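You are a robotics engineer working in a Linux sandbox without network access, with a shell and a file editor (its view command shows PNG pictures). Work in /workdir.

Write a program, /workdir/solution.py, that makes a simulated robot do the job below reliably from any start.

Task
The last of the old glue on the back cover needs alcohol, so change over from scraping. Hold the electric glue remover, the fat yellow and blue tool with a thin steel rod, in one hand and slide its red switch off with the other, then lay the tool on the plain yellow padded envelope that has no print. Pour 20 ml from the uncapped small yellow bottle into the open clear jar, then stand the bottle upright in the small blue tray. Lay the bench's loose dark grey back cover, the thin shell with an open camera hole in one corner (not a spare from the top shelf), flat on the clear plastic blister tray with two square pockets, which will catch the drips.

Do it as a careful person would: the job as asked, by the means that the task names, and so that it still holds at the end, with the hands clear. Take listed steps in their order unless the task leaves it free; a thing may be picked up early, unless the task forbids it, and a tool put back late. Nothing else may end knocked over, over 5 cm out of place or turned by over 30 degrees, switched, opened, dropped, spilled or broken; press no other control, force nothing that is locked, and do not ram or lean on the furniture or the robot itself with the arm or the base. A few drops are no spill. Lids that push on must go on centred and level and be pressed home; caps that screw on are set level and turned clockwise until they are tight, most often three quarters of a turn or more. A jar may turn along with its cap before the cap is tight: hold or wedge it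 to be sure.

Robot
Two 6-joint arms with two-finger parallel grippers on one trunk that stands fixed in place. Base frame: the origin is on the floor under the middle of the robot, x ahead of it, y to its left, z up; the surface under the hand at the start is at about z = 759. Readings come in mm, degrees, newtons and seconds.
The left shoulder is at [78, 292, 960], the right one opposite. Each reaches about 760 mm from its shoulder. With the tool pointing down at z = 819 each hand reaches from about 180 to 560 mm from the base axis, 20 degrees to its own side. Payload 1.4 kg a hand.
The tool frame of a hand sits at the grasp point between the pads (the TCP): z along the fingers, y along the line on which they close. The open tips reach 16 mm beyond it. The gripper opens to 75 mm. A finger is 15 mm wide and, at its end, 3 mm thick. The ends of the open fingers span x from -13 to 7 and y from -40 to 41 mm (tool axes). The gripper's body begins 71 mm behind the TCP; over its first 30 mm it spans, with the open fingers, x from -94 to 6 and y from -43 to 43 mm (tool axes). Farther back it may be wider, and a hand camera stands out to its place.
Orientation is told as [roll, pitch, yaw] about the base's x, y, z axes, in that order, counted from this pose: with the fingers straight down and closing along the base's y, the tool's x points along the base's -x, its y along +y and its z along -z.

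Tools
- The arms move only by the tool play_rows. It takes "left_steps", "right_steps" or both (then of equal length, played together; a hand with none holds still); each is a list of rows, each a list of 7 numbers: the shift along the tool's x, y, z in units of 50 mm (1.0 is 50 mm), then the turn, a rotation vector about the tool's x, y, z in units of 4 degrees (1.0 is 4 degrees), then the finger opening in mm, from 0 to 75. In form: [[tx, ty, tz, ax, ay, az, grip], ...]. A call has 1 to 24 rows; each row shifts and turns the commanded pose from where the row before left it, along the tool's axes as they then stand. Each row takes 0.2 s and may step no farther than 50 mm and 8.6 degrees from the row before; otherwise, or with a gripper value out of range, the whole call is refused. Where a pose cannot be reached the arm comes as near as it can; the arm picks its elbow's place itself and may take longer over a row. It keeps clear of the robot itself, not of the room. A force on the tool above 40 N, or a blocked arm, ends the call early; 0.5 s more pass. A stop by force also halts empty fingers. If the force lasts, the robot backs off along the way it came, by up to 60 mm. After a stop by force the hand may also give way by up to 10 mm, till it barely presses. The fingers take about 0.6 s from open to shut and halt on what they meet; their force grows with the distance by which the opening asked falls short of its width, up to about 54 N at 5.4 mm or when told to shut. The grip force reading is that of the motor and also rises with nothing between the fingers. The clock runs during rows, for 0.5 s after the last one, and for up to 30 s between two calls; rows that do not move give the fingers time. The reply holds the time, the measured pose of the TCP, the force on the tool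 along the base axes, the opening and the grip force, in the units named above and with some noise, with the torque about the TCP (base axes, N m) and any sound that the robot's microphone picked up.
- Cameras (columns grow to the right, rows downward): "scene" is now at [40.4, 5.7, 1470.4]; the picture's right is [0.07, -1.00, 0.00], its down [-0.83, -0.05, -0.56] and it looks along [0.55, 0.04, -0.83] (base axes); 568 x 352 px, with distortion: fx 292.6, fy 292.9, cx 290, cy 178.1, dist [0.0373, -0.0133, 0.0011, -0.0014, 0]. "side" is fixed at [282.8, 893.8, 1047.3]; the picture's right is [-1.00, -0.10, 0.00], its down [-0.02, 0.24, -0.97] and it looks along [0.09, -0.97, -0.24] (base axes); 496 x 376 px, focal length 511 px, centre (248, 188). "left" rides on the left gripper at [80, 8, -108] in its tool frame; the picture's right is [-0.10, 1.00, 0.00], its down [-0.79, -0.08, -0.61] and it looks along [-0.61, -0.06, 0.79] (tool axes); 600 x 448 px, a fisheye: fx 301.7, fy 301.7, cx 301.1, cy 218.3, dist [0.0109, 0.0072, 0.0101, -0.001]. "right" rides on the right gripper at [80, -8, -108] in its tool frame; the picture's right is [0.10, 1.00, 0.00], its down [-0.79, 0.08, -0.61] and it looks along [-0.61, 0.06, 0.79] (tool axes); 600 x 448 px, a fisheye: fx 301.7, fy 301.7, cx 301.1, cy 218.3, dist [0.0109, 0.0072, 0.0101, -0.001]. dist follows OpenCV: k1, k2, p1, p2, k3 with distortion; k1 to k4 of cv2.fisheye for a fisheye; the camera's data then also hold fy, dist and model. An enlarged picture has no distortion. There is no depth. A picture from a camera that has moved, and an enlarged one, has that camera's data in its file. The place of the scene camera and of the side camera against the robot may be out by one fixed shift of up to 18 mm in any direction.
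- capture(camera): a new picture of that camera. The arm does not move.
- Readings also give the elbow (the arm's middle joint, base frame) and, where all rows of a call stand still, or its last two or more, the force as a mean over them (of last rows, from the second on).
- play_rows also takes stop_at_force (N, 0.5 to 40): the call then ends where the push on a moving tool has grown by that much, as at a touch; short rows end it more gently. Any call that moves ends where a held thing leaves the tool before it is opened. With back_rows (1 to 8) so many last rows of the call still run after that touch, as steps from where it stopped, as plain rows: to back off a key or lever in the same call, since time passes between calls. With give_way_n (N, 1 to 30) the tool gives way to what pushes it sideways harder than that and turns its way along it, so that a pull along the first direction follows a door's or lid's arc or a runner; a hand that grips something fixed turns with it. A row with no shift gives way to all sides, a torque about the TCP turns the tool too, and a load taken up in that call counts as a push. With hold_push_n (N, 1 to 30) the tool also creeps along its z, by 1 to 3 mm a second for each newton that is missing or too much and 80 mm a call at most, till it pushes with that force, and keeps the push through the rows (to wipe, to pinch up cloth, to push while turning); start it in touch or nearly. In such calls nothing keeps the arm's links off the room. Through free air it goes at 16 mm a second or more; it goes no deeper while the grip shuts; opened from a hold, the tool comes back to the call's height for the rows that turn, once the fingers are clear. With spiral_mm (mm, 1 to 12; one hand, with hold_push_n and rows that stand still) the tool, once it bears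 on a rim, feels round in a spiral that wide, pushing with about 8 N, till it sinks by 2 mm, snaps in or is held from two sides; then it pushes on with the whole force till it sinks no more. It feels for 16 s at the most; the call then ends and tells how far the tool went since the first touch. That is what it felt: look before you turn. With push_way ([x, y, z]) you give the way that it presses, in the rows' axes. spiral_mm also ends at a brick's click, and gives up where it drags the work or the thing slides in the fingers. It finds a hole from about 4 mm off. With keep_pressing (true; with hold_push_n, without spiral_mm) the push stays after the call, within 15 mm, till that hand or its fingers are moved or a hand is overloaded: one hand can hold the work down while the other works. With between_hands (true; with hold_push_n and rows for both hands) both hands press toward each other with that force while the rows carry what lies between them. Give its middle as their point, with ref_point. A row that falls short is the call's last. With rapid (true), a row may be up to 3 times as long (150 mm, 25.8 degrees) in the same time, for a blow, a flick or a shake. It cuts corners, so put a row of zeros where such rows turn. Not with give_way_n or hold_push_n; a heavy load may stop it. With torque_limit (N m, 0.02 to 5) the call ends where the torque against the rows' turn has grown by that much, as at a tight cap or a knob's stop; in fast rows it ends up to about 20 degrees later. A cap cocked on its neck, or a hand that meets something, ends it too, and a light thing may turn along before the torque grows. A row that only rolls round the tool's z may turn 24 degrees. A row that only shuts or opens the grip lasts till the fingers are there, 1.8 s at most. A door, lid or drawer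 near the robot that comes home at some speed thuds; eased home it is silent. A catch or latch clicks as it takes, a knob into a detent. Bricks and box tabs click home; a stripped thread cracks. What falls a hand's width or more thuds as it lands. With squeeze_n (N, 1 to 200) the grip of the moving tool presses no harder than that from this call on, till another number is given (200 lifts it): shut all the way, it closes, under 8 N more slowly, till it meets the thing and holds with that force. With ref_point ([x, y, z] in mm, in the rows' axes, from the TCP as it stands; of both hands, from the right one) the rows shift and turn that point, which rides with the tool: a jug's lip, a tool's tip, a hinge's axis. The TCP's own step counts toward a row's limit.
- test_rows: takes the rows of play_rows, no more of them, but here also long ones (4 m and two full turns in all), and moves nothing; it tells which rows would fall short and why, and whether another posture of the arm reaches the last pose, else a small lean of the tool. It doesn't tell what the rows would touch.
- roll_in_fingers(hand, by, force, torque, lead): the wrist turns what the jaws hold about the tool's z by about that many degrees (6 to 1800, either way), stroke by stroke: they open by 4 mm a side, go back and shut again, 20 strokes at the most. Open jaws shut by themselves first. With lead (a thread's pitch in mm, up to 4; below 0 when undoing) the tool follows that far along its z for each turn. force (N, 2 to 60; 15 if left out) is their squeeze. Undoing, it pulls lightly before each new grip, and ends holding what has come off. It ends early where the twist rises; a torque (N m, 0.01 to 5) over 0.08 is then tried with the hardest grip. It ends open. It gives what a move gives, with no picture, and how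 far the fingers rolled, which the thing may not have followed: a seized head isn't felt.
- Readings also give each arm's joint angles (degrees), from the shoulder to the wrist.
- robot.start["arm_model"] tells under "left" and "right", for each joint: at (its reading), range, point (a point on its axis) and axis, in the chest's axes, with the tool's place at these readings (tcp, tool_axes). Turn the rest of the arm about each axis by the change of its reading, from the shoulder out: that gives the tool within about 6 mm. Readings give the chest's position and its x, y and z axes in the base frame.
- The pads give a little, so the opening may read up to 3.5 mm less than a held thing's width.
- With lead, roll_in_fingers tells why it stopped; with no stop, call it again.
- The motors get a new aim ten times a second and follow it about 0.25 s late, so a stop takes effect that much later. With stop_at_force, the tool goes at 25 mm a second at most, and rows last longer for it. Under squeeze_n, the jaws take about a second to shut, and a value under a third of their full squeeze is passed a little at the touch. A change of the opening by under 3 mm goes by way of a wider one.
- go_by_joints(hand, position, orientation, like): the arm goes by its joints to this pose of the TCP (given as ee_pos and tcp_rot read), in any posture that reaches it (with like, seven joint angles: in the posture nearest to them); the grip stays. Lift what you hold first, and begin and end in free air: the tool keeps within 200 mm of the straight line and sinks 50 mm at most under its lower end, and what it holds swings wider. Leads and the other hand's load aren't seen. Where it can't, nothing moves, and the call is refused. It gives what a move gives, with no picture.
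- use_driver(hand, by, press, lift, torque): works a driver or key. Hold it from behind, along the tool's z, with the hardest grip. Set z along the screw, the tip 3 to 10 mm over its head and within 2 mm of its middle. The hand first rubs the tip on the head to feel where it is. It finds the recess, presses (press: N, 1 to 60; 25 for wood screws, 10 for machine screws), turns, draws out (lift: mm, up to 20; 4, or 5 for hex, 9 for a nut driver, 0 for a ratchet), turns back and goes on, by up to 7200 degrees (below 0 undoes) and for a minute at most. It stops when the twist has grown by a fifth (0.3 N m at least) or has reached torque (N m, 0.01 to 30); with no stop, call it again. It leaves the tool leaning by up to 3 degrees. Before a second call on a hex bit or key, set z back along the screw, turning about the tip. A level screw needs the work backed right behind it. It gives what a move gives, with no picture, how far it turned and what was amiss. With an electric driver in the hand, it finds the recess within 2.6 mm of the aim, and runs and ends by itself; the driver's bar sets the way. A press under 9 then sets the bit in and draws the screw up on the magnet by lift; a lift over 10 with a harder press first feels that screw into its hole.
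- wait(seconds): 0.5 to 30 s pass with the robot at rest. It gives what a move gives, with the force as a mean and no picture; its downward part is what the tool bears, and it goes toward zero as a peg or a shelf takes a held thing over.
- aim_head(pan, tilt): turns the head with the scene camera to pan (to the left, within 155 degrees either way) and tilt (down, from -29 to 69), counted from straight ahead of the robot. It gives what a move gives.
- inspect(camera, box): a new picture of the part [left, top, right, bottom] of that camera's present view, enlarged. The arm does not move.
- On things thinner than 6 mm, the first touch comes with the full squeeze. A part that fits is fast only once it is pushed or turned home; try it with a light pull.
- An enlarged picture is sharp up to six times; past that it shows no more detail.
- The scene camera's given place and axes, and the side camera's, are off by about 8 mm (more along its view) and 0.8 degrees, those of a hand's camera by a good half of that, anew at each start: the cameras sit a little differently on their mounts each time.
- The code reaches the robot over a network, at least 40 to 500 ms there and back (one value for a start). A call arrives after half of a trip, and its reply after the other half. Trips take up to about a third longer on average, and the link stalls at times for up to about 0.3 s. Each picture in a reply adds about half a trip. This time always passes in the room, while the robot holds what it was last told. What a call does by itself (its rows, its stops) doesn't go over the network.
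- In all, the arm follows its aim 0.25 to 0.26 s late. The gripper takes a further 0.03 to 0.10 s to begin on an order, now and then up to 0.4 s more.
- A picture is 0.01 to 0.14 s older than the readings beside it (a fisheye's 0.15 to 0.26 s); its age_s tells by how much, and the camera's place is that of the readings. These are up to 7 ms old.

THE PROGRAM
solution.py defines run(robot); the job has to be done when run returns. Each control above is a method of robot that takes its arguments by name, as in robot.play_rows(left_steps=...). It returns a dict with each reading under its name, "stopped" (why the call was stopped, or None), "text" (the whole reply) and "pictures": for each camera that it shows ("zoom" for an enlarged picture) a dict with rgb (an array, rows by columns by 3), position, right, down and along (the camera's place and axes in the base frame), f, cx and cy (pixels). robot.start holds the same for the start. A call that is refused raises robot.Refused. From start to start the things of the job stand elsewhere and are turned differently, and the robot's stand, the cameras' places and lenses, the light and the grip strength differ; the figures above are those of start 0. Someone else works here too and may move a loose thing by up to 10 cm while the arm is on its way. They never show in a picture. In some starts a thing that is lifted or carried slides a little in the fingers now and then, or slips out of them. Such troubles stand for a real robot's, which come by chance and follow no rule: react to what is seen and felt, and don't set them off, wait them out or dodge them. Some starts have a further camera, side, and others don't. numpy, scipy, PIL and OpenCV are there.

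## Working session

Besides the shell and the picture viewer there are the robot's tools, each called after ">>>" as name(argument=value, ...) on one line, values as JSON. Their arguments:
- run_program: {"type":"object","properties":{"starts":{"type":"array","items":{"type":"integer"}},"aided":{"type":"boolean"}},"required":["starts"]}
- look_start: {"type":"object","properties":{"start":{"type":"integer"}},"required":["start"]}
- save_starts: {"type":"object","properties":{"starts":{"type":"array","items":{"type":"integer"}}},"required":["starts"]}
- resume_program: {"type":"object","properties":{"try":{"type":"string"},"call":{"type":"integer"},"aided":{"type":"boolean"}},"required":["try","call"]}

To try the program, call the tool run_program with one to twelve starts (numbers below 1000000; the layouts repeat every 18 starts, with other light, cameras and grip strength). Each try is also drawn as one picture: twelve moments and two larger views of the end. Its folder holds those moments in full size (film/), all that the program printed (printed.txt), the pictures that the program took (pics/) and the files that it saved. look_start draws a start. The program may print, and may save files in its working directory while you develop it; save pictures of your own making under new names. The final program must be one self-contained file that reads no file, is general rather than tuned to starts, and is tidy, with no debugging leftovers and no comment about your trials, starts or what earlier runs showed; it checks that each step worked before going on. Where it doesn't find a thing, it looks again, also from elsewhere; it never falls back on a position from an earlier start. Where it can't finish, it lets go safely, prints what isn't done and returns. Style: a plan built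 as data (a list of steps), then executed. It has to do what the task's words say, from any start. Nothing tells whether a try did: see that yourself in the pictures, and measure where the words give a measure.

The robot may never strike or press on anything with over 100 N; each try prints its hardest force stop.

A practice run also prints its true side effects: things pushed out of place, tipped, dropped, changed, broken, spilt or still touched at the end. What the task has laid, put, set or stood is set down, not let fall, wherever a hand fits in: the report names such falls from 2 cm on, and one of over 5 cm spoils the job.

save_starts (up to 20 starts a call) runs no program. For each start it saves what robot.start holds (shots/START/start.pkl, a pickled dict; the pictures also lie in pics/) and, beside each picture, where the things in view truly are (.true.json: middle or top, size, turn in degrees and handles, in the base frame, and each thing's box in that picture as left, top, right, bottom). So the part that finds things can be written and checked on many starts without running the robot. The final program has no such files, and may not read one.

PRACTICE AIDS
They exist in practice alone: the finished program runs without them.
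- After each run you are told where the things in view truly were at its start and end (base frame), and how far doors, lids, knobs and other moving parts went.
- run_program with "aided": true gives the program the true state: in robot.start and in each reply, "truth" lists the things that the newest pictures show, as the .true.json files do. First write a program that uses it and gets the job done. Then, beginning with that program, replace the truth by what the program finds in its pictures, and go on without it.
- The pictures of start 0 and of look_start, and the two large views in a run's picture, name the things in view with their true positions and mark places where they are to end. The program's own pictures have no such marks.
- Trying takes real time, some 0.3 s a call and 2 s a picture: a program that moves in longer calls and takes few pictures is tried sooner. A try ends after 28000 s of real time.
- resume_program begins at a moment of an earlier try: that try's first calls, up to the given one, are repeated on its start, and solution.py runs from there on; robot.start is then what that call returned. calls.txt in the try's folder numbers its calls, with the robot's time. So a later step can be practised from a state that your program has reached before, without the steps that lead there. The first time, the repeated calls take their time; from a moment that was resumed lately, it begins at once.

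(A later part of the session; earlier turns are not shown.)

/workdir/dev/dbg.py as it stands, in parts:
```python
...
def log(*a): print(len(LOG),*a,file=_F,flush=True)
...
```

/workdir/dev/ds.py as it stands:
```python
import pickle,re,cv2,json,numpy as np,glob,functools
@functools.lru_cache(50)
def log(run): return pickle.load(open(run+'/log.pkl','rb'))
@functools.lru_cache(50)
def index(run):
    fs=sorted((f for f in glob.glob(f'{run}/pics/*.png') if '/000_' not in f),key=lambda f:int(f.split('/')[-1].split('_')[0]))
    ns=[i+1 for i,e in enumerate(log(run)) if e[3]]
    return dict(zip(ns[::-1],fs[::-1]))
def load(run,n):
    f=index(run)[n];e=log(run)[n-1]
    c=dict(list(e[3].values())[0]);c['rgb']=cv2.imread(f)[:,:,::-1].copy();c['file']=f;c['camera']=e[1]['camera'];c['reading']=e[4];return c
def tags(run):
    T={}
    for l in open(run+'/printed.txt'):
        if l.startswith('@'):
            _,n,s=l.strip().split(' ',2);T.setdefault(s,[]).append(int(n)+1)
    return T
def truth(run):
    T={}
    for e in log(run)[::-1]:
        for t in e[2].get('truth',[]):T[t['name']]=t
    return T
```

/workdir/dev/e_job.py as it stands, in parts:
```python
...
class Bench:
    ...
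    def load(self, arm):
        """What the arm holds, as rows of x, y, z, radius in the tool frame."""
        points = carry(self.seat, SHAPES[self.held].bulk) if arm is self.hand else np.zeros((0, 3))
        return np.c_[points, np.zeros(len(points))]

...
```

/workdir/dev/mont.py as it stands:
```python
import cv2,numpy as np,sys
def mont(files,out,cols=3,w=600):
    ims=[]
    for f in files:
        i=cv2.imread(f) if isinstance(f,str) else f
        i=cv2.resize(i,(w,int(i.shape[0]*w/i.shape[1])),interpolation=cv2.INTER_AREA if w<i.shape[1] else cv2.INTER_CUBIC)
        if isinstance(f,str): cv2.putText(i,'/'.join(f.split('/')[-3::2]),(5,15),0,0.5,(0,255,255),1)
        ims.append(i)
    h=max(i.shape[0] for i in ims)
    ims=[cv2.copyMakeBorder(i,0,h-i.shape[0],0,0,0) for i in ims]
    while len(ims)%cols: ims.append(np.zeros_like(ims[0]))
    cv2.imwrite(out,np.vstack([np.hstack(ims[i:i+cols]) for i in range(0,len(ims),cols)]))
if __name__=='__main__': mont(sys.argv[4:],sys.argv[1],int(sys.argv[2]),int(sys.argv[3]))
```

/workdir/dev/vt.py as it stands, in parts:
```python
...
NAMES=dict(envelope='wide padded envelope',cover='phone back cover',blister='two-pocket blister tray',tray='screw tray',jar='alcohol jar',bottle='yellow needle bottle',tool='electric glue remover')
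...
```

```bash
cd /workdir/runs/008_start6; awk '/>> switch_off/,/>> lay/' log.txt | cut -c1-190 | head -90
```

```text
33 >> switch_off [] cpu 40 wall 152
34    mv l travel 14 at [415.2  31.8 929.9] lag [ 1.2  6.6 -0.9] [ 0.7 -0.2  0.8] F [-5.2, 2.8, -2.6] w 34.4 56.8 t 69.8
34 >> check_hold [] cpu 40 wall 157
35 see tool check_hold 0.85 [402.1   6.9 908.8] tilt [-0.7 -0.8] yaw -118.9 
35    grip [-28.5  -0.4  20.6] z [ 24.3   1.4 -51.9] y [-1.1 57.3  1. ]
36    mv l settle 1 at [414.4  25.8 930.5] lag [ 1.6  6.8 -0.9] [ 0.8 -0.3  0.6] F [-8.0, 4.3, -3.5] w 34.4 57.2 t 71.3
37    mv r travel 12 at [ 355.1  -74.5 1011.4] lag [ 1.5 -0.6 -1. ] [-0.6  0.1 -0.4] F [4.8, 0.2, 1.3] w 0.0 43.5 t 74.6
38    mv r settle 3 at [365.7 -50.2 990.6] lag [-0.1 -0.4  4.2] [ 0.  -0.7  0.4] F [0.1, -0.7, 2.9] w 0.0 43.5 t 76.0
39    mv r settle 1 at [368.8 -48.  983.3] lag [ 0.3 -0.3  4.2] [ 0.3 -0.6  0.2] F [0.2, -0.6, 1.4] w 0.0 43.5 t 77.0
40 see tool see_switch 0.67 [384.4   8.  923.1] tilt [-1.2  0.7] yaw -115.3 ('d', [-16.1, 7.0, 13.4])
40 switch 0.4
41    mv r settle 2 at [364.6 -30.1 972.4] lag [ 0.  -3.7 -0.2] [ 0.1  0.3 -0.6] F [1.0, -1.3, 1.4] w 0.0 43.2 t 79.6
42    mv r settle 1 at [365.2 -24.3 974.6] lag [ 0.7 -3.  -1.3] [-0.1  0.3 -0.7] F [-4.4, -2.9, -1.0] w 0.0 43.8 t 80.6
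43 see tool see_switch 0.57 [384.3   8.1 923. ] tilt [-1.7  0.9] yaw -115.2 ('d', [-0.2, 0.1, -0.1])
43 switch 0.0
44    mv r settle 1 at [367.1 -13.8 970.1] lag [-1.7 -3.  -1.6] [0.  0.4 0.2] F [-2.6, -2.6, -0.7] w 0.0 43.4 t 82.8
45    mv r settle 1 at [369.2 -13.1 969.7] lag [-2.3 -3.3 -1.8] [-0.2  0.5  0.4] F [-2.9, -2.4, 0.3] w 0.0 43.7 t 83.8
46    mv r lower 1 at [372.5 -11.8 969.5] lag [ 0.6 -2.3  3.5] [-0.  -0.4  0.4] F [-1.2, -1.0, 2.1] w 0.0 43.8 t 84.8
47    mv r lower 1 at [371.2 -12.1 965.4] lag [ 0.7 -2.1  4.8] [ 0.2 -0.9  0.2] F [0.2, -1.2, 2.2] w 0.0 43.3 t 85.8
48    mv r lower 1 at [370.5 -12.4 961.8] lag [ 0.7 -2.1  5. ] [ 0.1 -0.8  0.1] F [-0.2, -0.5, 1.2] w 0.0 43.4 t 86.8
49    mv r lower 1 at [370.9 -12.2 958.9] lag [ 1.4 -1.8  4.5] [ 0.  -0.4 -0.1] F [0.0, -0.9, 2.3] w 0.0 43.7 t 87.7
50    mv r lower 1 at [371.  -12.  956.9] lag [ 1.5 -1.6  4.5] [ 0.1 -0.5  0. ] F [-0.6, -0.9, 1.9] w 0.0 43.6 t 88.7
51    mv r lower 1 at [371.3 -11.9 954.6] lag [ 1.8 -1.5  4.2] [ 0.  -0.4  0. ] F [0.1, -0.7, 1.9] w 0.0 43.3 t 89.7
52    mv r lower 1 at [371.9 -11.6 953.3] lag [ 2.4 -1.2  4.9] [ 0.1 -0.5  0. ] F [-0.1, -0.2, 1.8] w 0.0 43.7 t 90.7
53    mv r lower 1 at [371.6 -12.3 950.7] lag [ 2.1 -1.9  4.3] [ 0.  -0.4 -0.1] F [-2.8, -3.2, 2.0] w 0.0 43.4 t 91.7
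54    mv r lower 1 at [372.1 -11.6 949. ] lag [ 2.6 -1.2  4.6] [ 0.1 -0.5  0. ] F [0.0, -0.5, 2.0] w 0.0 43.3 t 92.7
55    mv r lower 1 at [371.1 -11.7 946.8] lag [ 1.6 -1.3  4.4] [ 0.1 -0.5  0. ] F [0.0, -0.3, 2.0] w 0.0 43.5 t 93.7
56    mv r lower 1 at [371.5 -12.  944.6] lag [ 2.  -1.6  4.2] [ 0.1 -0.5  0. ] F [-0.1, -0.2, 1.8] w 0.0 43.7 t 94.6
57    mv r lower 1 at [371.3 -11.5 943.8] lag [ 1.8 -1.1  5.4] [ 0.2 -0.6  0. ] F [0.7, -0.5, 2.9] w 0.0 43.6 t 95.6
58    mv r lower 1 at [371.9 -11.1 943.4] lag [ 2.4 -0.7  7. ] [ 0.3 -0.8  0. ] F [-0.3, -1.4, 2.1] w 0.0 43.6 t 96.6
59    mv r lower 1 at [372.7 -10.2 943. ] lag [3.2 0.2 8.6] [ 0.7 -1.3  0. ] F [-0.1, -0.5, 2.2] w 0.0 43.7 t 97.6
59 lowered -12.9
60    mv r stroke 3 at [372.5  -7.7 942.7] lag [ 1.9 -1.2  8.3] [ 1.  -1.1  0. ] F [-1.7, -2.8, 2.5] w 0.0 43.0 t 99.0
61    mv r stroke 3 at [374.7  -5.1 941.9] lag [ 2.3 -2.1  7.5] [ 1.  -1.1  0.2] F [-3.5, -3.7, 0.8] w 0.0 43.6 t 100.4
62    mv r stroke 3 at [376.1  -0.2 941.4] lag [ 2.3 -1.   7. ] [ 1.  -1.   0.3] F [-2.3, -3.0, 1.5] w 0.0 43.5 t 101.8
63    mv r stroke 3 at [377.    2.4 941.7] lag [ 1.3 -1.9  7.3] [ 1.  -0.9  0.3] F [-2.6, -3.8, 1.8] w 0.0 42.8 t 103.2
64    mv r stroke 3 at [379.6   6.1 941.5] lag [ 1.9 -1.7  7.1] [ 1.  -1.   0.4] F [-3.6, -2.6, 0.7] w 0.0 44.0 t 104.6
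65    mv r stroke 3 at [381.   11.4 941.3] lag [ 1.7 -0.1  6.9] [ 1.  -0.9  0.3] F [-6.1, -4.9, 2.0] w 0.0 43.8 t 106.0
66    mv r stroke 3 at [375.2   1.  949.9] lag [ 2.7  4.  -0.5] [ 0.1 -0.  -0.2] F [2.4, 2.8, -1.2] w 0.0 43.9 t 107.3
67    mv r settle 4 at [357.4 -38.1 991.2] lag [ 3.3  3.5 -0.7] [-0.   0.3 -0.4] F [2.1, 1.3, -0.8] w 0.0 43.5 t 108.9
68    mv r settle 1 at [355.3 -42.  995.8] lag [ 3.5  3.  -0.4] [-0.3  0.1 -0.5] F [3.7, 2.7, 0.0] w 0.0 43.2 t 109.9
69 see tool see_switch 0.70 [385.    7.9 923.4] tilt [-1.3  0.1] yaw -115.3 ('d', [0.8, -0.2, 0.3])
69 switch 0.2
70    mv r settle 2 at [363.2 -31.4 982.4] lag [ 2.7 -1.8  4.1] [ 0.1 -0.4 -0.4] F [-2.8, -3.3, 1.4] w 0.0 43.3 t 112.5
71    mv r settle 1 at [361.6 -24.5 975.1] lag [-0.5 -0.6  2.6] [ 0.  -0.2  0.3] F [-2.4, -2.3, -0.3] w 0.0 43.8 t 113.5
72    mv r settle 1 at [363.2 -24.9 973.8] lag [-1.9 -0.6  0.6] [0.  0.  0.5] F [-2.4, -2.5, 0.2] w 0.0 43.8 t 114.5
73    mv r settle 1 at [366.  -24.9 975.2] lag [-0.7 -0.6  0.1] [0.  0.2 0.2] F [-1.3, -0.9, -0.3] w 0.0 43.4 t 115.4
74 see tool see_switch 0.60 [384.7   8.7 922. ] tilt [-1.6  0.2] yaw -115.2 ('d', [-0.3, 0.8, -1.4])
74 switch 0.0
75    mv r settle 1 at [369.3 -14.3 969.2] lag [-1.4 -1.2 -0. ] [-0.1  0.4  0.1] F [-4.1, -2.8, -0.4] w 0.0 43.4 t 117.6
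76    mv r settle 1 at [371.2 -13.4 969.4] lag [-0.6 -2.   0.7] [-0.1  0.6  0.1] F [-5.5, -3.0, -0.3] w 0.0 43.6 t 118.6
77    mv r lower 1 at [374.1 -10.6 968.3] lag [2.7 0.2 5.5] [ 0.3 -0.3  0.2] F [0.0, -0.7, 3.6] w 0.0 43.4 t 119.7
78    mv r lower 1 at [371.4 -11.9 963. ] lag [2.2 0.  5.7] [ 0.4 -0.6  0.2] F [-0.5, -0.8, 1.1] w 0.0 43.5 t 120.7
79    mv r lower 1 at [370.8 -12.4 960.3] lag [ 2.1 -0.1  6.4] [ 0.4 -0.7  0.2] F [-0.5, -1.7, 3.8] w 0.0 43.9 t 121.7
80    mv r lower 1 at [370.4 -12.2 958.1] lag [1.9 0.1 6.4] [ 0.3 -0.6 -0. ] F [-0.1, -0.1, 0.5] w 0.0 43.6 t 122.7
81    mv r lower 1 at [370.6 -11.7 955.5] lag [2.  0.7 5.8] [ 0.2 -0.5 -0.2] F [-0.8, -1.2, 2.2] w 0.0 43.7 t 123.7
82    mv r lower 1 at [370.5 -11.9 951.7] lag [1.9 0.5 4. ] [ 0.1 -0.4 -0.2] F [-2.2, -2.5, 1.9] w 0.0 43.6 t 124.8
83    mv r lower 1 at [370.1 -12.1 950.7] lag [1.5 0.3 5. ] [ 0.2 -0.4 -0.2] F [-0.1, -0.7, 2.1] w 0.0 43.7 t 125.7
84    mv r lower 1 at [370.7 -11.6 948.6] lag [2.1 0.8 4.9] [ 0.2 -0.3 -0.2] F [0.1, -1.2, 1.2] w 0.0 43.8 t 126.7
85    mv r lower 1 at [371.2 -11.3 947.2] lag [2.6 1.1 5.5] [ 0.2 -0.5 -0.2] F [2.6, 1.1, 1.3] w 0.0 43.2 t 127.7
86    mv r lower 1 at [370.9 -11.5 944.6] lag [2.3 0.9 4.9] [ 0.2 -0.4 -0.2] F [-0.4, -0.3, 2.6] w 0.0 43.2 t 128.7
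87    mv r lower 1 at [371.3 -11.5 943.1] lag [2.7 0.9 5.4] [ 0.2 -0.4 -0.2] F [-0.1, 0.1, 2.2] w 0.0 43.2 t 129.7
88    mv r lower 1 at [371.7 -11.  942. ] lag [3.1 1.4 6.3] [ 0.4 -0.7 -0.2] F [0.1, -1.5, 2.9] w 0.0 43.3 t 130.7
89    mv r lower 1 at [372.6 -11.9 942. ] lag [4.  0.5 8.3] [ 0.5 -1.1 -0.3] F [-3.0, -1.4, 3.0] w 0.0 43.7 t 131.7
90    mv r lower 1 at [372.9 -10.8 941.6] lag [4.3 1.6 9.9] [ 0.7 -1.3 -0.2] F [0.0, -0.9, 3.3] w 0.0 42.9 t 132.7
91    mv r lower 1 at [373.6 -10.2 941.4] lag [ 5.   2.2 11.7] [ 0.9 -1.6 -0.1] F [0.3, -0.3, 3.5] w 0.0 43.4 t 133.7
91 lowered -13.2
92    mv r stroke 3 at [373.3  -7.3 941. ] lag [ 3.9  1.1 11.3] [ 1.2 -1.6 -0.1] F [-2.2, -2.3, 2.2] w 0.0 43.4 t 135.1
93    mv r stroke 3 at [374.5  -4.6 940.4] lag [ 3.4  0.1 10.7] [ 1.3 -1.6 -0. ] F [-2.8, -2.4, 2.1] w 0.0 43.9 t 136.5
94    mv r stroke 3 at [374.9  -1.7 940.5] lag [ 2.  -0.5 10.7] [ 1.3 -1.7  0.1] F [-2.8, -2.3, 2.8] w 0.0 43.5 t 137.9
95    mv r stroke 3 at [377.5   2.6 940.3] lag [ 2.3  0.4 10.5] [ 1.3 -1.6  0.2] F [-3.5, -3.0, 1.7] w 0.0 43.0 t 139.3
96    mv r stroke 3 at [379.7   6.3 939.9] lag [ 2.5  0.7 10. ] [ 1.2 -1.5  0.2] F [-3.2, -3.5, 1.4] w 0.0 43.3 t 140.7
97    mv r stroke 3 at [381.3  10.1 939.8] lag [2.3 0.9 9.9] [ 1.3 -1.5  0.3] F [-4.3, -3.4, 2.6] w 0.0 43.4 t 142.1
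98    mv r stroke 3 at [383.7  13.3 939.6] lag [2.9 0.5 9.7] [ 1.2 -1.2  0.4] F [-4.7, -3.3, 2.3] w 0.0 43.3 t 143.5
99    mv r stroke 4 at [374.7  -3.4 945. ] lag [ 3.4  4.1 -0.7] [ 0.  -0.1 -0.5] F [2.5, 2.1, -0.6] w 0.0 43.5 t 145.1
100    mv r settle 4 at [358.7 -40.7 989.8] lag [ 4.9  1.6 -0.3] [ 0.1 -0.2 -0.6] F [0.8, 1.8, -1.3] w 0.0 43.1 t 146.7
101    mv r settle 1 at [355.3 -42.  993. ] lag [ 4.5  1.6 -1.2] [-0.1 -0.1 -0.5] F [3.3, 1.0, -1.4] w 0.0 43.0 t 147.7
102 see tool see_switch 0.69 [385.7   8.5 922.1] tilt [-1.1 -0.2] yaw -115.1 ('d', [0.9, -0.2, 0.2])
102 switch 0.2
103    mv r settle 2 at [360.4 -29.6 976.8] lag [ 0.1 -1.5 -0.9] [-0.1  0.1  0.2] F [-2.8, -2.4, 1.3] w 0.0 44.0 t 150.2
104    mv r settle 1 at [365.8 -24.6 975.7] lag [ 0.5 -1.  -0. ] [0.1 0.2 0.5] F [-2.6, -1.0, -0.1] w 0.0 43.9 t 151.2
105 see tool see_switch 0.64 [384.5  10.  921. ] tilt [-1.3 -0.1] yaw -114.9 ('d', [-1.2, 1.5, -1.1])
105 switch 0.0
106    mv r settle 1 at [368.9 -13.5 967.5] lag [-0.6 -1.7 -1. ] [0.1 0.4 0.4] F [-5.1, -4.0, -0.2] w 0.0 43.5 t 153.3
107    mv r settle 1 at [370.3 -10.4 967.2] lag [-0.7 -0.5 -1.4] [-0.1  0.4  0.2] F [0.5, -0.7, -0.5] w 0.0 43.6 t 154.4
108    mv r lower 1 at [372.6 -10.1 966. ] lag [1.5 0.4 2.8] [-0.1  0.  -0.1] F [-1.3, -1.9, 1.2] w 0.0 43.4 t 155.4
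109    mv r lower 1 at [373.7  -9.5 964.1] lag [3.8 1.8 5.9] [ 0.1 -0.4 -0.2] F [-1.1, -1.0, 2.8] w 0.0 43.3 t 156.4
110    mv r lower 1 at [372.  -11.3 956.5] lag [4.  1.1 2.5] [ 0.1 -0.4 -0.3] F [-5.0, -1.2, 1.8] w 0.0 43.3 t 157.5
111    mv r lower 1 at [371.8 -11.3 955.7] lag [3.8 1.1 3.7] [ 0.1 -0.3 -0.3] F [2.5, 1.3, 1.7] w 0.0 43.9 t 158.5
112    mv r lower 1 at [371.8 -10.7 954.5] lag [3.8 1.7 4.5] [ 0.2 -0.3 -0.2] F [-0.5, 0.2, 2.5] w 0.0 43.4 t 159.4
```

```bash
cd /workdir/dev; cat > t17.py <<'E'
from vt import *
run='/workdir/runs/'+sys.argv[1];L=pickle.load(open(run+'/log.pkl','rb'))
for n in range(int(sys.argv[2]),int(sys.argv[3])):
    r=L[n-1][4];print(n,L[n-1][0][:4],*[ '%s %s %s F%s'%(a[0],np.array(r[a+'_ee_pos']),np.array(r[a+'_tcp_rot']),np.array(r[a+'_contact_force'])) for a in sys.argv[4:]])
E
python t17.py 008_start6 44 68 left; cd ../runs/008_start6; ls v0[3-9]*tool* v1[0-3]*tool*; python ../../dev/mont.py /tmp/m.png 3 520 v040* v043* v069* v074* v105* v13[0-9]*tool*
```

```text
44 play l [414.5  25.1 930.7] [   3.7  -26.9 -120.8] F[-3.5  1.7 -1.5]
45 play l [414.4  25.  930.7] [   3.7  -26.9 -120.8] F[-3.9  2.9 -1.8]
46 play l [414.4  25.  930.7] [   3.7  -26.9 -120.8] F[-4.5  2.5 -1.5]
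47 play l [414.4  24.9 930.7] [   3.7  -26.9 -120.8] F[-3.7  2.3 -2.1]
48 play l [414.5  24.9 930.7] [   3.7  -26.9 -120.8] F[-3.8  1.5 -2.7]
49 play l [414.5  24.8 930.7] [   3.7  -26.9 -120.8] F[-4.4  3.5 -2. ]
50 play l [414.5  24.8 930.7] [   3.7  -26.9 -120.8] F[-3.6  2.9 -2.7]
51 play l [414.5  24.8 930.7] [   3.7  -26.9 -120.8] F[-3.4  2.4 -0.9]
52 play l [414.5  24.7 930.7] [   3.7  -26.9 -120.8] F[-3.9  2.7 -1.5]
53 play l [414.5  24.7 930.7] [   3.7  -26.9 -120.8] F[-3.9  2.3 -2.4]
54 play l [414.5  24.7 930.7] [   3.7  -26.9 -120.8] F[-3.6  1.1 -1.3]
55 play l [414.5  24.6 930.7] [   3.7  -26.9 -120.8] F[-3.5  2.5 -1.4]
56 play l [414.5  24.6 930.7] [   3.7  -26.9 -120.8] F[-4.   1.5 -2.3]
57 play l [414.5  24.6 930.7] [   3.7  -26.9 -120.8] F[-3.8  1.5 -2.3]
58 play l [414.5  24.6 930.7] [   3.7  -26.9 -120.8] F[-3.1  2.5 -1.7]
59 play l [414.7  24.9 930.6] [   3.7  -26.8 -120.8] F[-3.7  2.7 -1.5]
60 play l [414.4  25.9 930.6] [   3.5  -26.5 -120.7] F[-3.5  2.  -1.5]
61 play l [414.9  26.7 930.3] [   3.5  -26.2 -120.7] F[-2.7  2.5 -1. ]
62 play l [415.3  27.6 929.9] [   3.4  -25.9 -120.6] F[-3.1  2.2 -2. ]
63 play l [415.1  27.7 929.9] [   3.4  -25.9 -120.6] F[-2.9  2.2 -1.9]
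64 play l [415.3  28.  929.7] [   3.4  -25.8 -120.6] F[-3.3  1.4 -1.8]
65 play l [415.7  29.2 929.9] [   3.3  -25.7 -120.5] F[-3.5  2.1 -2. ]
66 play l [414.2  27.  930.1] [   3.2  -26.5 -120.5] F[-2.7  1.8 -1.2]
67 play l [414.2  26.8 930.1] [   3.2  -26.5 -120.5] F[-4.1  2.6 -1.6]
v031_tool.jpg
v033_tool.jpg
v035_tool.jpg
v040_tool.jpg
v043_tool.jpg
v069_tool.jpg
v074_tool.jpg
v102_tool.jpg
v105_tool.jpg
v135_tool.jpg
v138_tool.jpg
```

View /tmp/m.png

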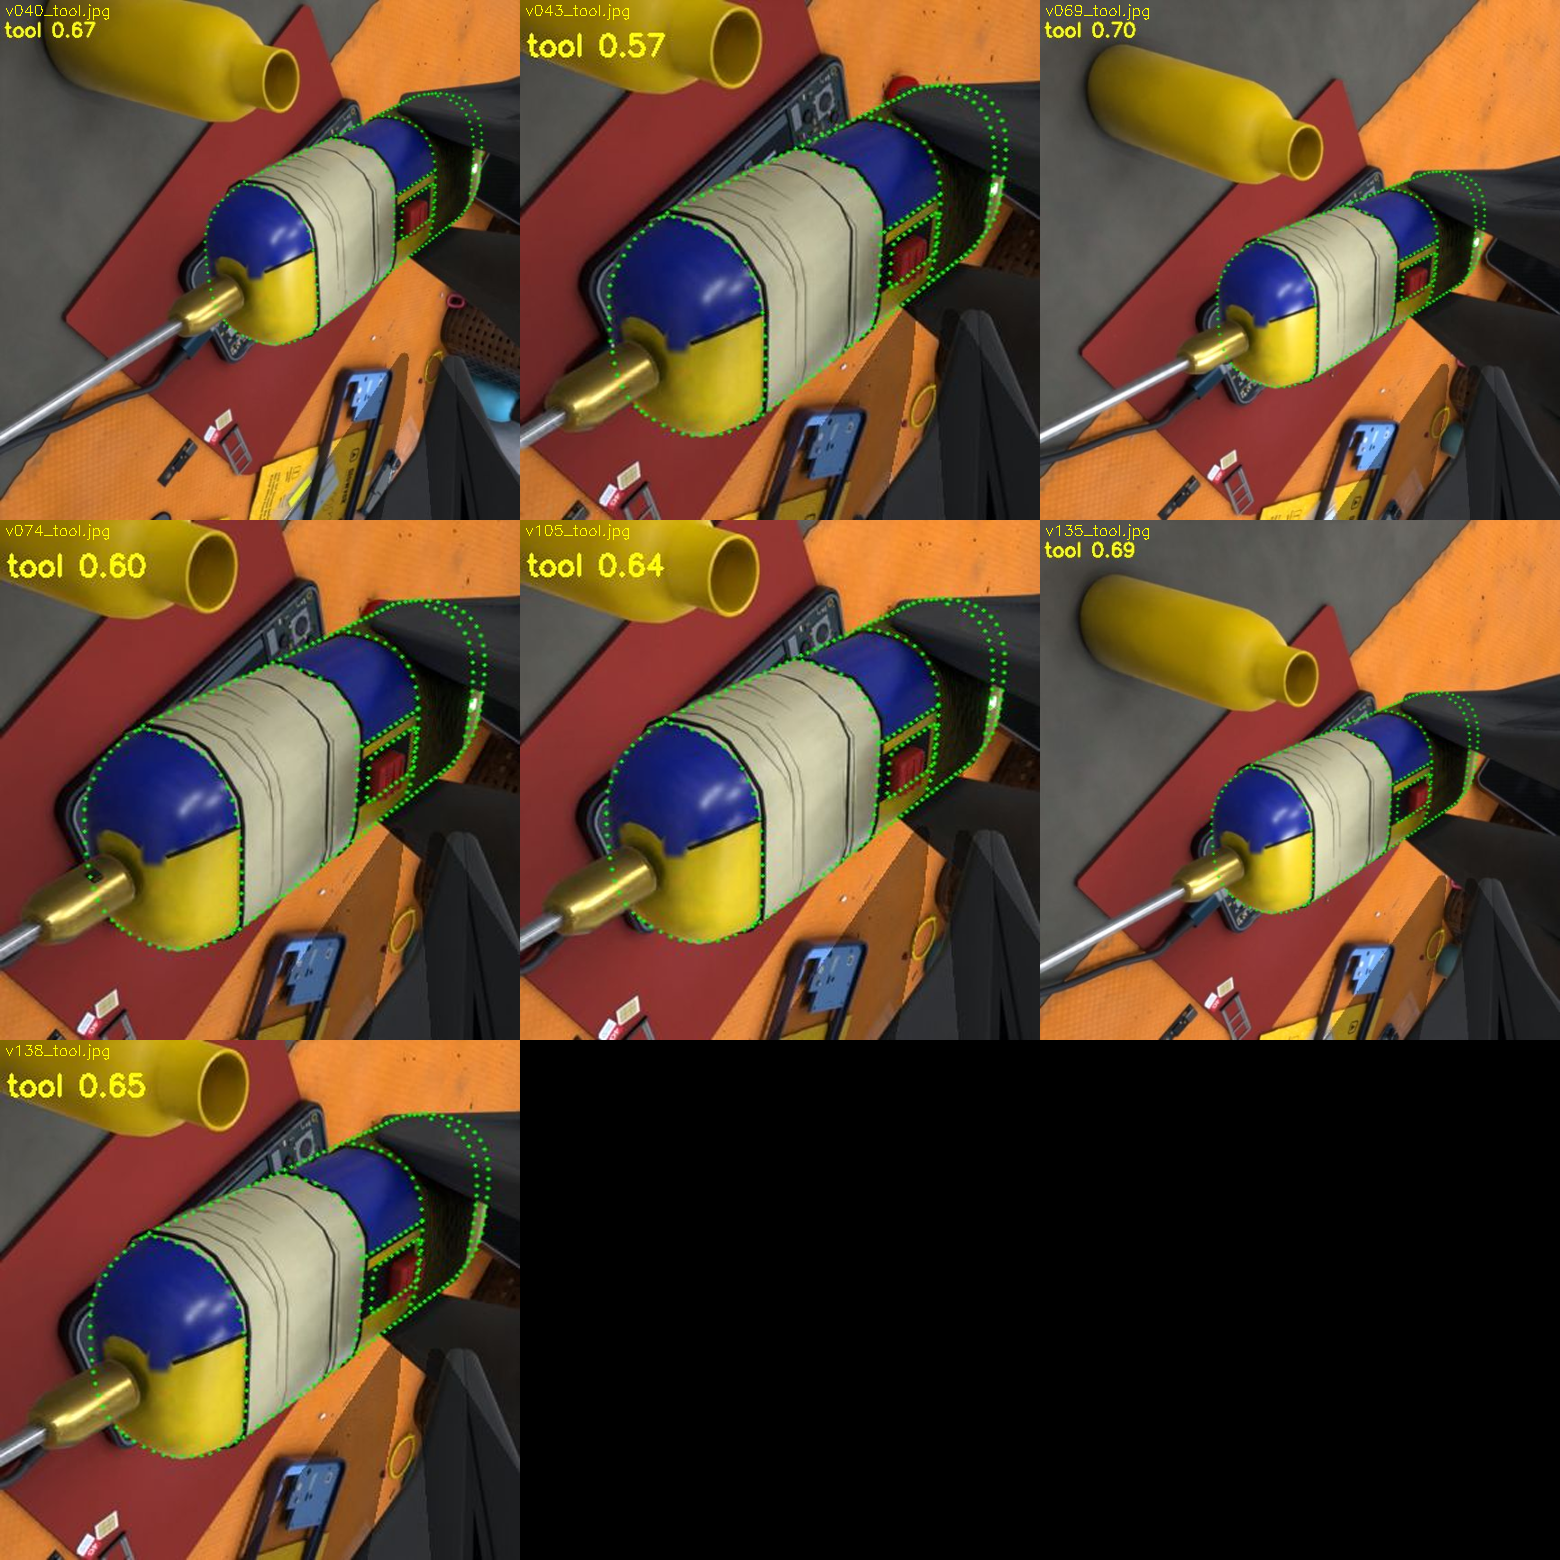

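```bash
cd /workdir/runs; grep -h '  #' 00[678]*/log.txt | cut -c1-200 | head; cd 008_start9; awk '/>> switch_off/,/>> lay/' log.txt | grep -v settle | cut -c1-150 | sed 's/ w 0.0.*//' | awk 'NR>8' | grep -n "" | sed -n '1,30p;78,112p' | cut -d: -f2-; python ../../dev/t17.py 008_start9 58 68 left right
```

```text
301   # play_rows stopped in row 5 (right hand): the arm was blocked; the commanded pose is now the measured one []
48 switch -0.6
51 see tool see_switch 0.76 [399.6  -8.7 907.6] tilt [-1.1 -1. ] yaw -104.5 ('d', [0.9, 0.4, -0.8])
51 switch -0.6
54    mv r lower 1 at [392.  -29.9 953.7] lag [-0.8 -0.6  4.2] [ 0.3 -0.2  0.2] F [-0.6, 0.3, 2.4] w 0.1 39.3 t 83.2
55    mv r lower 1 at [392.7 -29.7 951.6] lag [ 0.9 -0.1  6.3] [ 0.5 -0.6  0.3] F [0.5, -0.6, 1.4] w 0.1 39.8 t 84.0
56    mv r lower 1 at [390.9 -30.4 948.2] lag [ 0.5 -0.4  6.2] [ 0.5 -0.5  0.1] F [0.4, -0.7, 1.5] w 0.1 39.6 t 84.8
57    mv r lower 1 at [390.9 -30.4 946.2] lag [ 0.8 -0.4  6.2] [ 0.5 -0.5  0.1] F [-0.6, 0.0, 1.2] w 0.1 39.8 t 85.5
58    mv r lower 1 at [390.8 -30.6 943.4] lag [ 0.7 -0.6  5.4] [ 0.4 -0.4 -0. ] F [-2.5, -1.6, 1.0] w 0.1 39.9 t 86.3
59    mv r lower 1 at [391.4 -30.3 942.2] lag [ 1.3 -0.3  6.2] [ 0.5 -0.5 -0. ] F [-0.9, -1.5, 2.4] w 0.1 39.8 t 87.1
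60    mv r lower 1 at [391.6 -29.9 940.8] lag [1.5 0.1 6.8] [ 0.6 -0.5  0.1] F [1.5, -0.9, 2.4] w 0.1 39.8 t 87.9
61    mv r lower 1 at [392.1 -29.5 940.4] lag [2.  0.5 8.4] [ 0.7 -0.8  0.1] F [0.3, -1.1, 2.8] w 0.1 39.5 t 88.7
62    mv r lower 1 at [392.7 -29.2 940.3] lag [ 2.6  0.8 10.3] [ 0.8 -1.1  0.1] F [0.9, -0.6, 1.8] w 0.1 39.9 t 89.5
62 lowered -3.0
63    mv r stroke 3 at [392.2 -26.9 939.5] lag [ 2.4 -1.1  9.5] [ 1.1 -1.   0.1] F [-0.1, -2.0, 3.1] w 0.1 39.9 t 90.6
64    mv r stroke 3 at [391.1 -24.2 938.8] lag [ 0.9 -2.4  8.7] [ 1.  -0.9 -0. ] F [-2.1, -2.4, 1.3] w 0.1 39.5 t 91.8
65    mv r stroke 3 at [391.2 -20.6 937.7] lag [-0.7 -2.6  7.5] [ 0.9 -0.7  0.1] F [-3.6, -2.7, 2.3] w 0.1 39.1 t 93.0
66    mv r stroke 3 at [393.2 -17.2 937.5] lag [-0.8 -2.7  7.2] [ 1.  -0.6  0.2] F [-3.6, -3.7, -0.1] w 0.1 39.4 t 94.2
67    mv r stroke 3 at [394.7 -14.  937.5] lag [-0.8 -3.3  7.1] [ 1.  -0.5  0.1] F [-4.1, -4.0, 0.6] w 0.1 39.9 t 95.3
68    mv r stroke 3 at [395.5 -11.8 937.6] lag [-1.  -5.   7.1] [ 1.  -0.5  0.1] F [-3.5, -3.6, 1.2] w 0.1 40.0 t 96.5
69    mv r stroke 3 at [392.1 -21.7 941.1] lag [-0.4  0.6 -5. ] [ 0.   0.5 -0. ] F [2.3, 1.4, -0.9] w 0.1 39.5 t 97.7
75 see tool see_switch 0.74 [399.3  -5.9 907. ] tilt [-0.9 -2.3] yaw -104.2 ('d', [-0.3, 2.9, -0.6])
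75 switch 0.0
78 see tool see_switch 0.73 [399.5  -2.9 905.9] tilt [-0.9 -3.3] yaw -103.3 ('d', [0.2, 3.0, -1.1])
78 switch -0.2
84    mv r lower 1 at [392.8 -25.3 954.5] lag [ 1.6 -1.7  6.5] [-0.1 -0.4 -0.4] F [-0.4, -0.2, 2.6] w 0.1 39.4 t 111.0
85    mv r lower 1 at [391.3 -25.8 947.5] lag [ 1.2 -1.7  5. ] [-0.2 -0.3 -0.5] F [0.8, -1.3, 1.6] w 0.1 40.1 t 111.8
86    mv r lower 1 at [390.8 -25.5 945.2] lag [ 1.  -1.2  5.4] [-0.2 -0.4 -0.4] F [0.3, -0.4, 2.9] w 0.1 39.4 t 112.6
87    mv r lower 1 at [390.8 -26.5 943.1] lag [ 0.9 -1.9  5.3] [-0.1 -0.5 -0.6] F [0.2, 0.3, 2.3] w 0.1 39.1 t 113.4
88    mv r lower 1 at [390.6 -26.5 940.6] lag [ 0.7 -1.9  4.8] [-0.2 -0.4 -0.6] F [0.3, 0.2, 1.5] w 0.1 40.0 t 114.1
89    mv r lower 1 at [390.5 -26.4 939.2] lag [ 0.6 -1.8  5.4] [-0.1 -0.5 -0.5] F [-0.2, -0.6, 2.7] w 0.1 39.6 t 114.9
145    mv r lower 1 at [390.6 -26.  941.3] lag [-0.1  0.2  2.2] [ 0.3 -0.4 -0.1] F [-6.8, -2.7, -0.9] w 0.1 39.5 t 169.6
146    mv r lower 1 at [390.3 -26.5 939.3] lag [-0.4 -0.3  2.2] [ 0.1 -0.1 -0.1] F [-0.1, -0.6, 2.1] w 0.1 39.4 t 170.4
147    mv r lower 1 at [391.  -26.8 938.4] lag [ 0.3 -0.6  3.3] [ 0.1 -0.1 -0.1] F [-4.0, -1.4, 2.9] w 0.1 39.5 t 171.2
148    mv r lower 1 at [391.2 -26.  938.2] lag [0.5 0.2 5.1] [ 0.3 -0.4  0. ] F [-2.5, -2.2, 3.0] w 0.1 39.2 t 172.0
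149    mv r lower 1 at [391.7 -25.6 938. ] lag [1.  0.6 6.9] [ 0.4 -0.5  0. ] F [-0.6, -0.8, 2.7] w 0.1 39.4 t 172.8
150    mv r lower 1 at [392.2 -24.9 937.6] lag [1.5 1.3 8.5] [ 0.8 -0.7  0.1] F [-0.4, -0.4, 3.3] w 0.1 39.5 t 173.5
151    mv r lower 1 at [392.7 -25.2 937.2] lag [ 2.   1.  10.1] [ 0.9 -0.9  0.1] F [1.0, 0.2, 4.7] w 0.1 39.2 t 174.3
151 lowered -2.4
152    mv r stroke 3 at [392.7 -23.5 936.6] lag [ 2.2 -1.4  9.2] [ 1.1 -0.8  0.2] F [-1.9, -2.0, 2.2] w 0.1 39.3 t 175.5
153    mv r stroke 3 at [392.3 -20.8 936.3] lag [ 1.6 -2.7  8.6] [ 1.2 -0.8  0.2] F [-2.8, -2.1, 2.9] w 0.1 39.7 t 176.7
154    mv r stroke 3 at [392.1 -17.7 935.7] lag [ 0.6 -3.5  7.6] [ 1.3 -0.5  0.2] F [-6.1, -4.1, 2.0] w 0.1 39.4 t 177.8
155    mv r stroke 3 at [393.1 -13.8 935.9] lag [ 0.2 -3.4  7.5] [ 1.1 -0.5  0.2] F [-4.1, -3.3, 1.4] w 0.1 39.3 t 179.0
156    mv r stroke 3 at [394.  -10.5 936.4] lag [-0.3 -3.9  7.6] [ 1.1 -0.4  0.2] F [-4.1, -3.6, 2.6] w 0.1 39.2 t 180.2
157    mv r stroke 3 at [396.   -7.9 935.5] lag [ 0.5 -5.1  6.4] [ 1.1 -0.4  0.2] F [-7.1, -5.6, 1.4] w 0.1 39.5 t 181.4
158    mv r stroke 3 at [395.7  -5.9 935.1] lag [-0.1 -7.1  5.6] [ 0.8 -0.3 -0.1] F [-4.5, -4.6, 2.7] w 0.1 39.4 t 182.6
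159    mv r stroke 3 at [397.2  -2.8 934.8] lag [ 0.6 -7.9  5. ] [ 0.6 -0.1 -0.1] F [-4.2, -6.1, 1.3] w 0.1 39.6 t 183.8
160    mv r stroke 3 at [397.1   2.4 935.4] lag [ 0.2 -6.7  5.3] [ 0.5 -0.1 -0.1] F [-3.9, -4.6, 1.5] w 0.1 39.5 t 184.9
161    mv r stroke 5 at [391.9 -23.9 938.9] lag [ 2.7  1.2 -4.2] [ 0.   0.  -0.1] F [3.7, 2.3, 0.1] w 0.1 39.9 t 186.5
165 see tool see_switch 0.75 [401.9  -4.8 908. ] tilt [-2.3 -5.3] yaw -102.7 ('d', [2.2, -2.4, 2.5])
165 switch 5.8
168 see tool see_switch 0.75 [399.4  -2.9 906.2] tilt [-1.9 -5. ] yaw -102.8 ('d', [-2.5, 1.9, -1.8])
168 switch 5.6
169    mv r switch_off 4 at [ 371.3 -104.8  994.7] lag [-0.7 -0.6 -8.4] [-0.7  0.9 -0.5] F [0.5, 1.8, -5.1] w 0.1 39.8 t 194.5
169 >> park ['right'] cpu 50 wall 312
170    mv r travel 10 at [ 259.7 -469.8  978.8] lag [-0.3  0.2 -6.2] [ 0.5  0.2 -0.2] F [2.3, -0.6, -0.4] w 74.9 0.0 t 197.1
170 >> lay ['tool', 'envelope'] cpu 50 wall 314
58 play l [407.3  23.9 937.7] [  -0.1  -35.5 -103.5] F[ 2.5 -1.6 -0.9] r [390.8 -30.6 943.4] [ 46.9  -0.7 -14.7] F[-2.5 -1.6  1. ]
59 play l [407.3  23.9 937.7] [  -0.1  -35.5 -103.5] F[ 2.3 -1.1 -1.5] r [391.4 -30.3 942.2] [ 47.   -0.8 -14.7] F[-0.9 -1.5  2.4]
60 play l [407.4  23.9 937.7] [  -0.1  -35.5 -103.5] F[ 2.6 -0.6 -1.3] r [391.6 -29.9 940.8] [ 47.1  -0.8 -14.6] F[ 1.5 -0.9  2.4]
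61 play l [407.7  24.4 937.5] [   0.   -35.3 -103.5] F[ 2.7 -0.7 -2. ] r [392.1 -29.5 940.4] [ 47.3  -1.1 -14.6] F[ 0.3 -1.1  2.8]
62 play l [408.1  24.8 937.7] [   0.1  -35.1 -103.5] F[ 2.1 -1.4 -1.9] r [392.7 -29.2 940.3] [ 47.5  -1.3 -14.6] F[ 0.9 -0.6  1.8]
63 play l [407.9  25.9 937.2] [   0.   -34.8 -103.4] F[ 3.3 -1.1 -1.9] r [392.2 -26.9 939.5] [ 47.7  -1.2 -14.6] F[-0.1 -2.   3.1]
64 play l [407.3  27.5 936.6] [  -0.3  -34.4 -103.1] F[ 2.  -0.9 -1.8] r [391.1 -24.2 938.8] [ 47.6  -1.1 -14.7] F[-2.1 -2.4  1.3]
65 play l [407.   29.6 936. ] [  -0.5  -33.7 -102.9] F[ 1.5 -1.  -1.7] r [391.2 -20.6 937.7] [ 47.5  -0.9 -14.6] F[-3.6 -2.7  2.3]
66 play l [407.8  30.6 935.6] [  -0.4  -33.4 -102.9] F[ 2.2  0.  -2.3] r [393.2 -17.2 937.5] [ 47.5  -0.8 -14.5] F[-3.6 -3.7 -0.1]
67 play l [407.9  31.2 935.5] [  -0.3  -33.2 -102.8] F[ 1.8 -0.3 -1.6] r [394.7 -14.  937.5] [ 47.5  -0.7 -14.6] F[-4.1 -4.   0.6]
```

```bash
cd /workdir/runs; ls 008_start*/v[2-4]*blister*.jpg | tr '\n' ' '; f(){ ls $1/v[2-4]*blister*.jpg | head -$2; }; python ../dev/mont.py /tmp/m.png 4 400 $(f 008_start2 3) $(f 008_start6 2) $(f 008_start7 2) $(f 008_start8 2) $(f 008_start9 1) $(f 008_start14 2)
```

```text
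008_start14/v257_blister.jpg 008_start14/v262_blister.jpg 008_start14/v274_blister.jpg 008_start14/v284_blister.jpg 008_start14/v296_blister.jpg 008_start2/v260_blister.jpg 008_start2/v265_blister.jpg 008_start2/v277_blister.jpg 008_start6/v331_blister.jpg 008_start6/v337_blister.jpg 008_start6/v361_blister.jpg 008_start7/v261_blister.jpg 008_start7/v266_blister.jpg 008_start7/v283_blister.jpg 008_start8/v261_blister.jpg 008_start8/v266_blister.jpg 008_start8/v282_blister.jpg 008_start9/v385_blister.jpg 008_start9/v386_blister.jpg 008_start9/v388_blister.jpg 008_start9/v389_blister.jpg 008_start9/v396_blister.jpg 008_start9/v399_blister.jpg 008_start9/v400_blister.jpg 008_start9/v402_blister.jpg 008_start9/v403_blister.jpg 008_start9/v410_blister.jpg 008_start9/v413_blister.jpg 008_start9/v414_blister.jpg 008_start9/v416_blister.jpg 008_start9/v417_blister.jpg 008_start9/v424_blister.jpg 008_start9/v427_blister.jpg 008_start9/v428_blister.jpg 008_start9/v430_blister.jpg 008_start9/v431_blister.jpg 008_start9/v438_blister.jpg 008_start9/v441_blister.jpg 008_start9/v442_blister.jpg 008_start9/v444_blister.jpg 008_start9/v445_blister.jpg 
```

View /tmp/m.png

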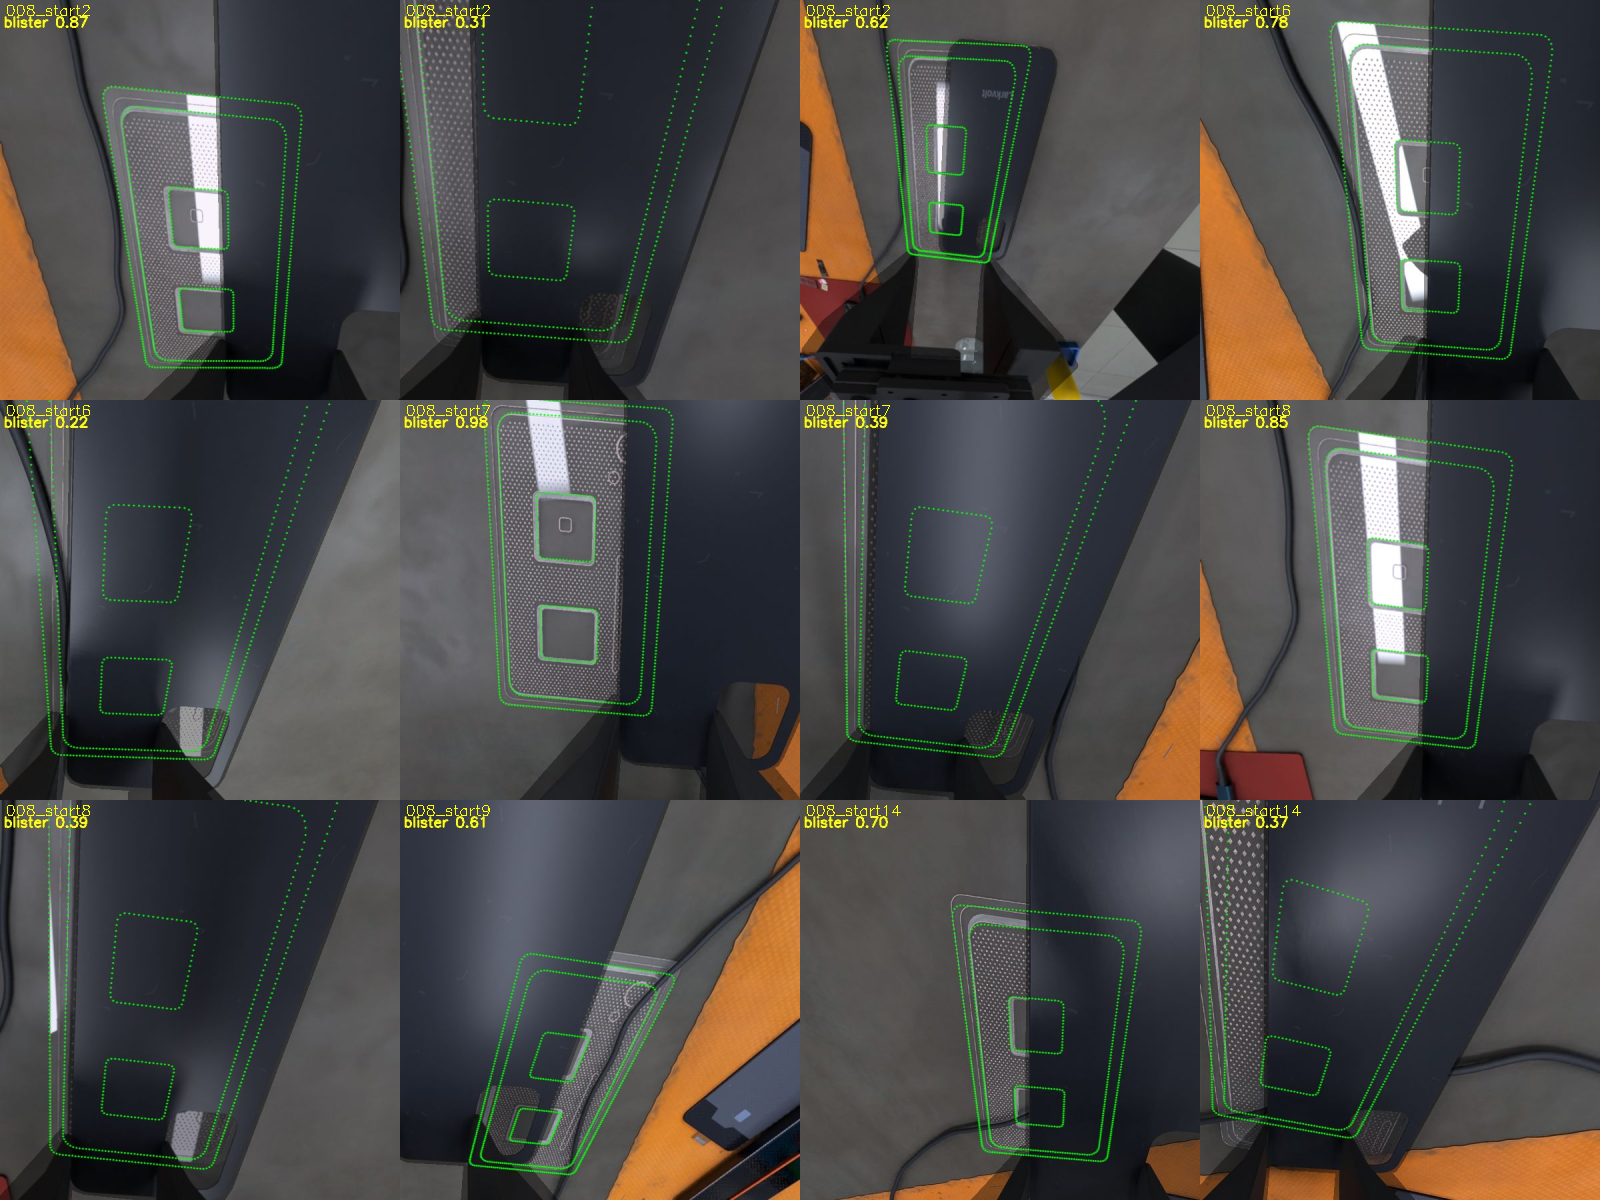

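```bash
cd /workdir/dev; cat > t18.py <<'E'
from vt import *
import glob,json
ims=[]
for s in range(18):
    T={}
    for f in glob.glob(f'../shots/{s}/pics/*.true.json'):
        for t in json.load(open(f))['things']:T[t['name']]=t
    t=T.get(NAMES['blister']);c=[k for k in T if 'cable' in k or 'lead' in k]
    print(s,t and (t['centre'],t['yaw']),[(k,T[k]['centre']) for k in c])
for run,n in(('008_start9',385),('008_start14',274),('008_start14',296)):
    ims.append(load('/workdir/runs/'+run,n)['rgb'][:,:,::-1].copy())
mont(ims,'/tmp/m.png',3,560)
E
python t18.py
```

```text
0 ([483.0, -223.0, 762.0], -61.0) [('charging cable', [585.0, -346.0, 763.0])]
1 ([476.0, -149.0, 762.0], 100.0) [('charging cable', [585.0, -351.0, 763.0])]
2 ([451.0, -220.0, 761.0], 178.0) [('charging cable', [585.0, -351.0, 762.0])]
3 ([478.0, -288.0, 761.0], -91.0) [('charging cable', [586.0, -347.0, 763.0])]
4 ([510.0, -218.0, 761.0], 37.0) [('charging cable', [636.0, -351.0, 763.0])]
5 ([400.0, -277.0, 761.0], 168.0) [('charging cable', [535.0, -351.0, 762.0])]
6 ([405.0, -169.0, 763.0], 166.0) [('charging cable', [535.0, -299.0, 764.0])]
7 ([503.0, -211.0, 761.0], -8.0) [('charging cable', [635.0, -301.0, 762.0])]
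8 ([445.0, -180.0, 761.0], 176.0) [('charging cable', [585.0, -351.0, 762.0])]
9 ([579.0, -328.0, 761.0], -6.0) []
10 ([486.0, -251.0, 761.0], -172.0) [('charging cable', [635.0, -301.0, 762.0])]
11 ([403.0, -266.0, 761.0], -8.0) [('charging cable', [535.0, -351.0, 762.0])]
12 ([511.0, -265.0, 761.0], 176.0) [('charging cable', [636.0, -352.0, 762.0])]
13 ([470.0, -223.0, 761.0], -159.0) [('charging cable', [587.0, -303.0, 763.0])]
14 ([531.0, -205.0, 762.0], 65.0) [('charging cable', [636.0, -300.0, 763.0])]
15 ([470.0, -180.0, 761.0], -161.0) [('charging cable', [586.0, -352.0, 763.0])]
16 ([435.0, -286.0, 761.0], -1.0) [('charging cable', [585.0, -351.0, 762.0])]
17 ([453.0, -198.0, 761.0], -177.0) [('charging cable', [585.0, -351.0, 762.0])]
```

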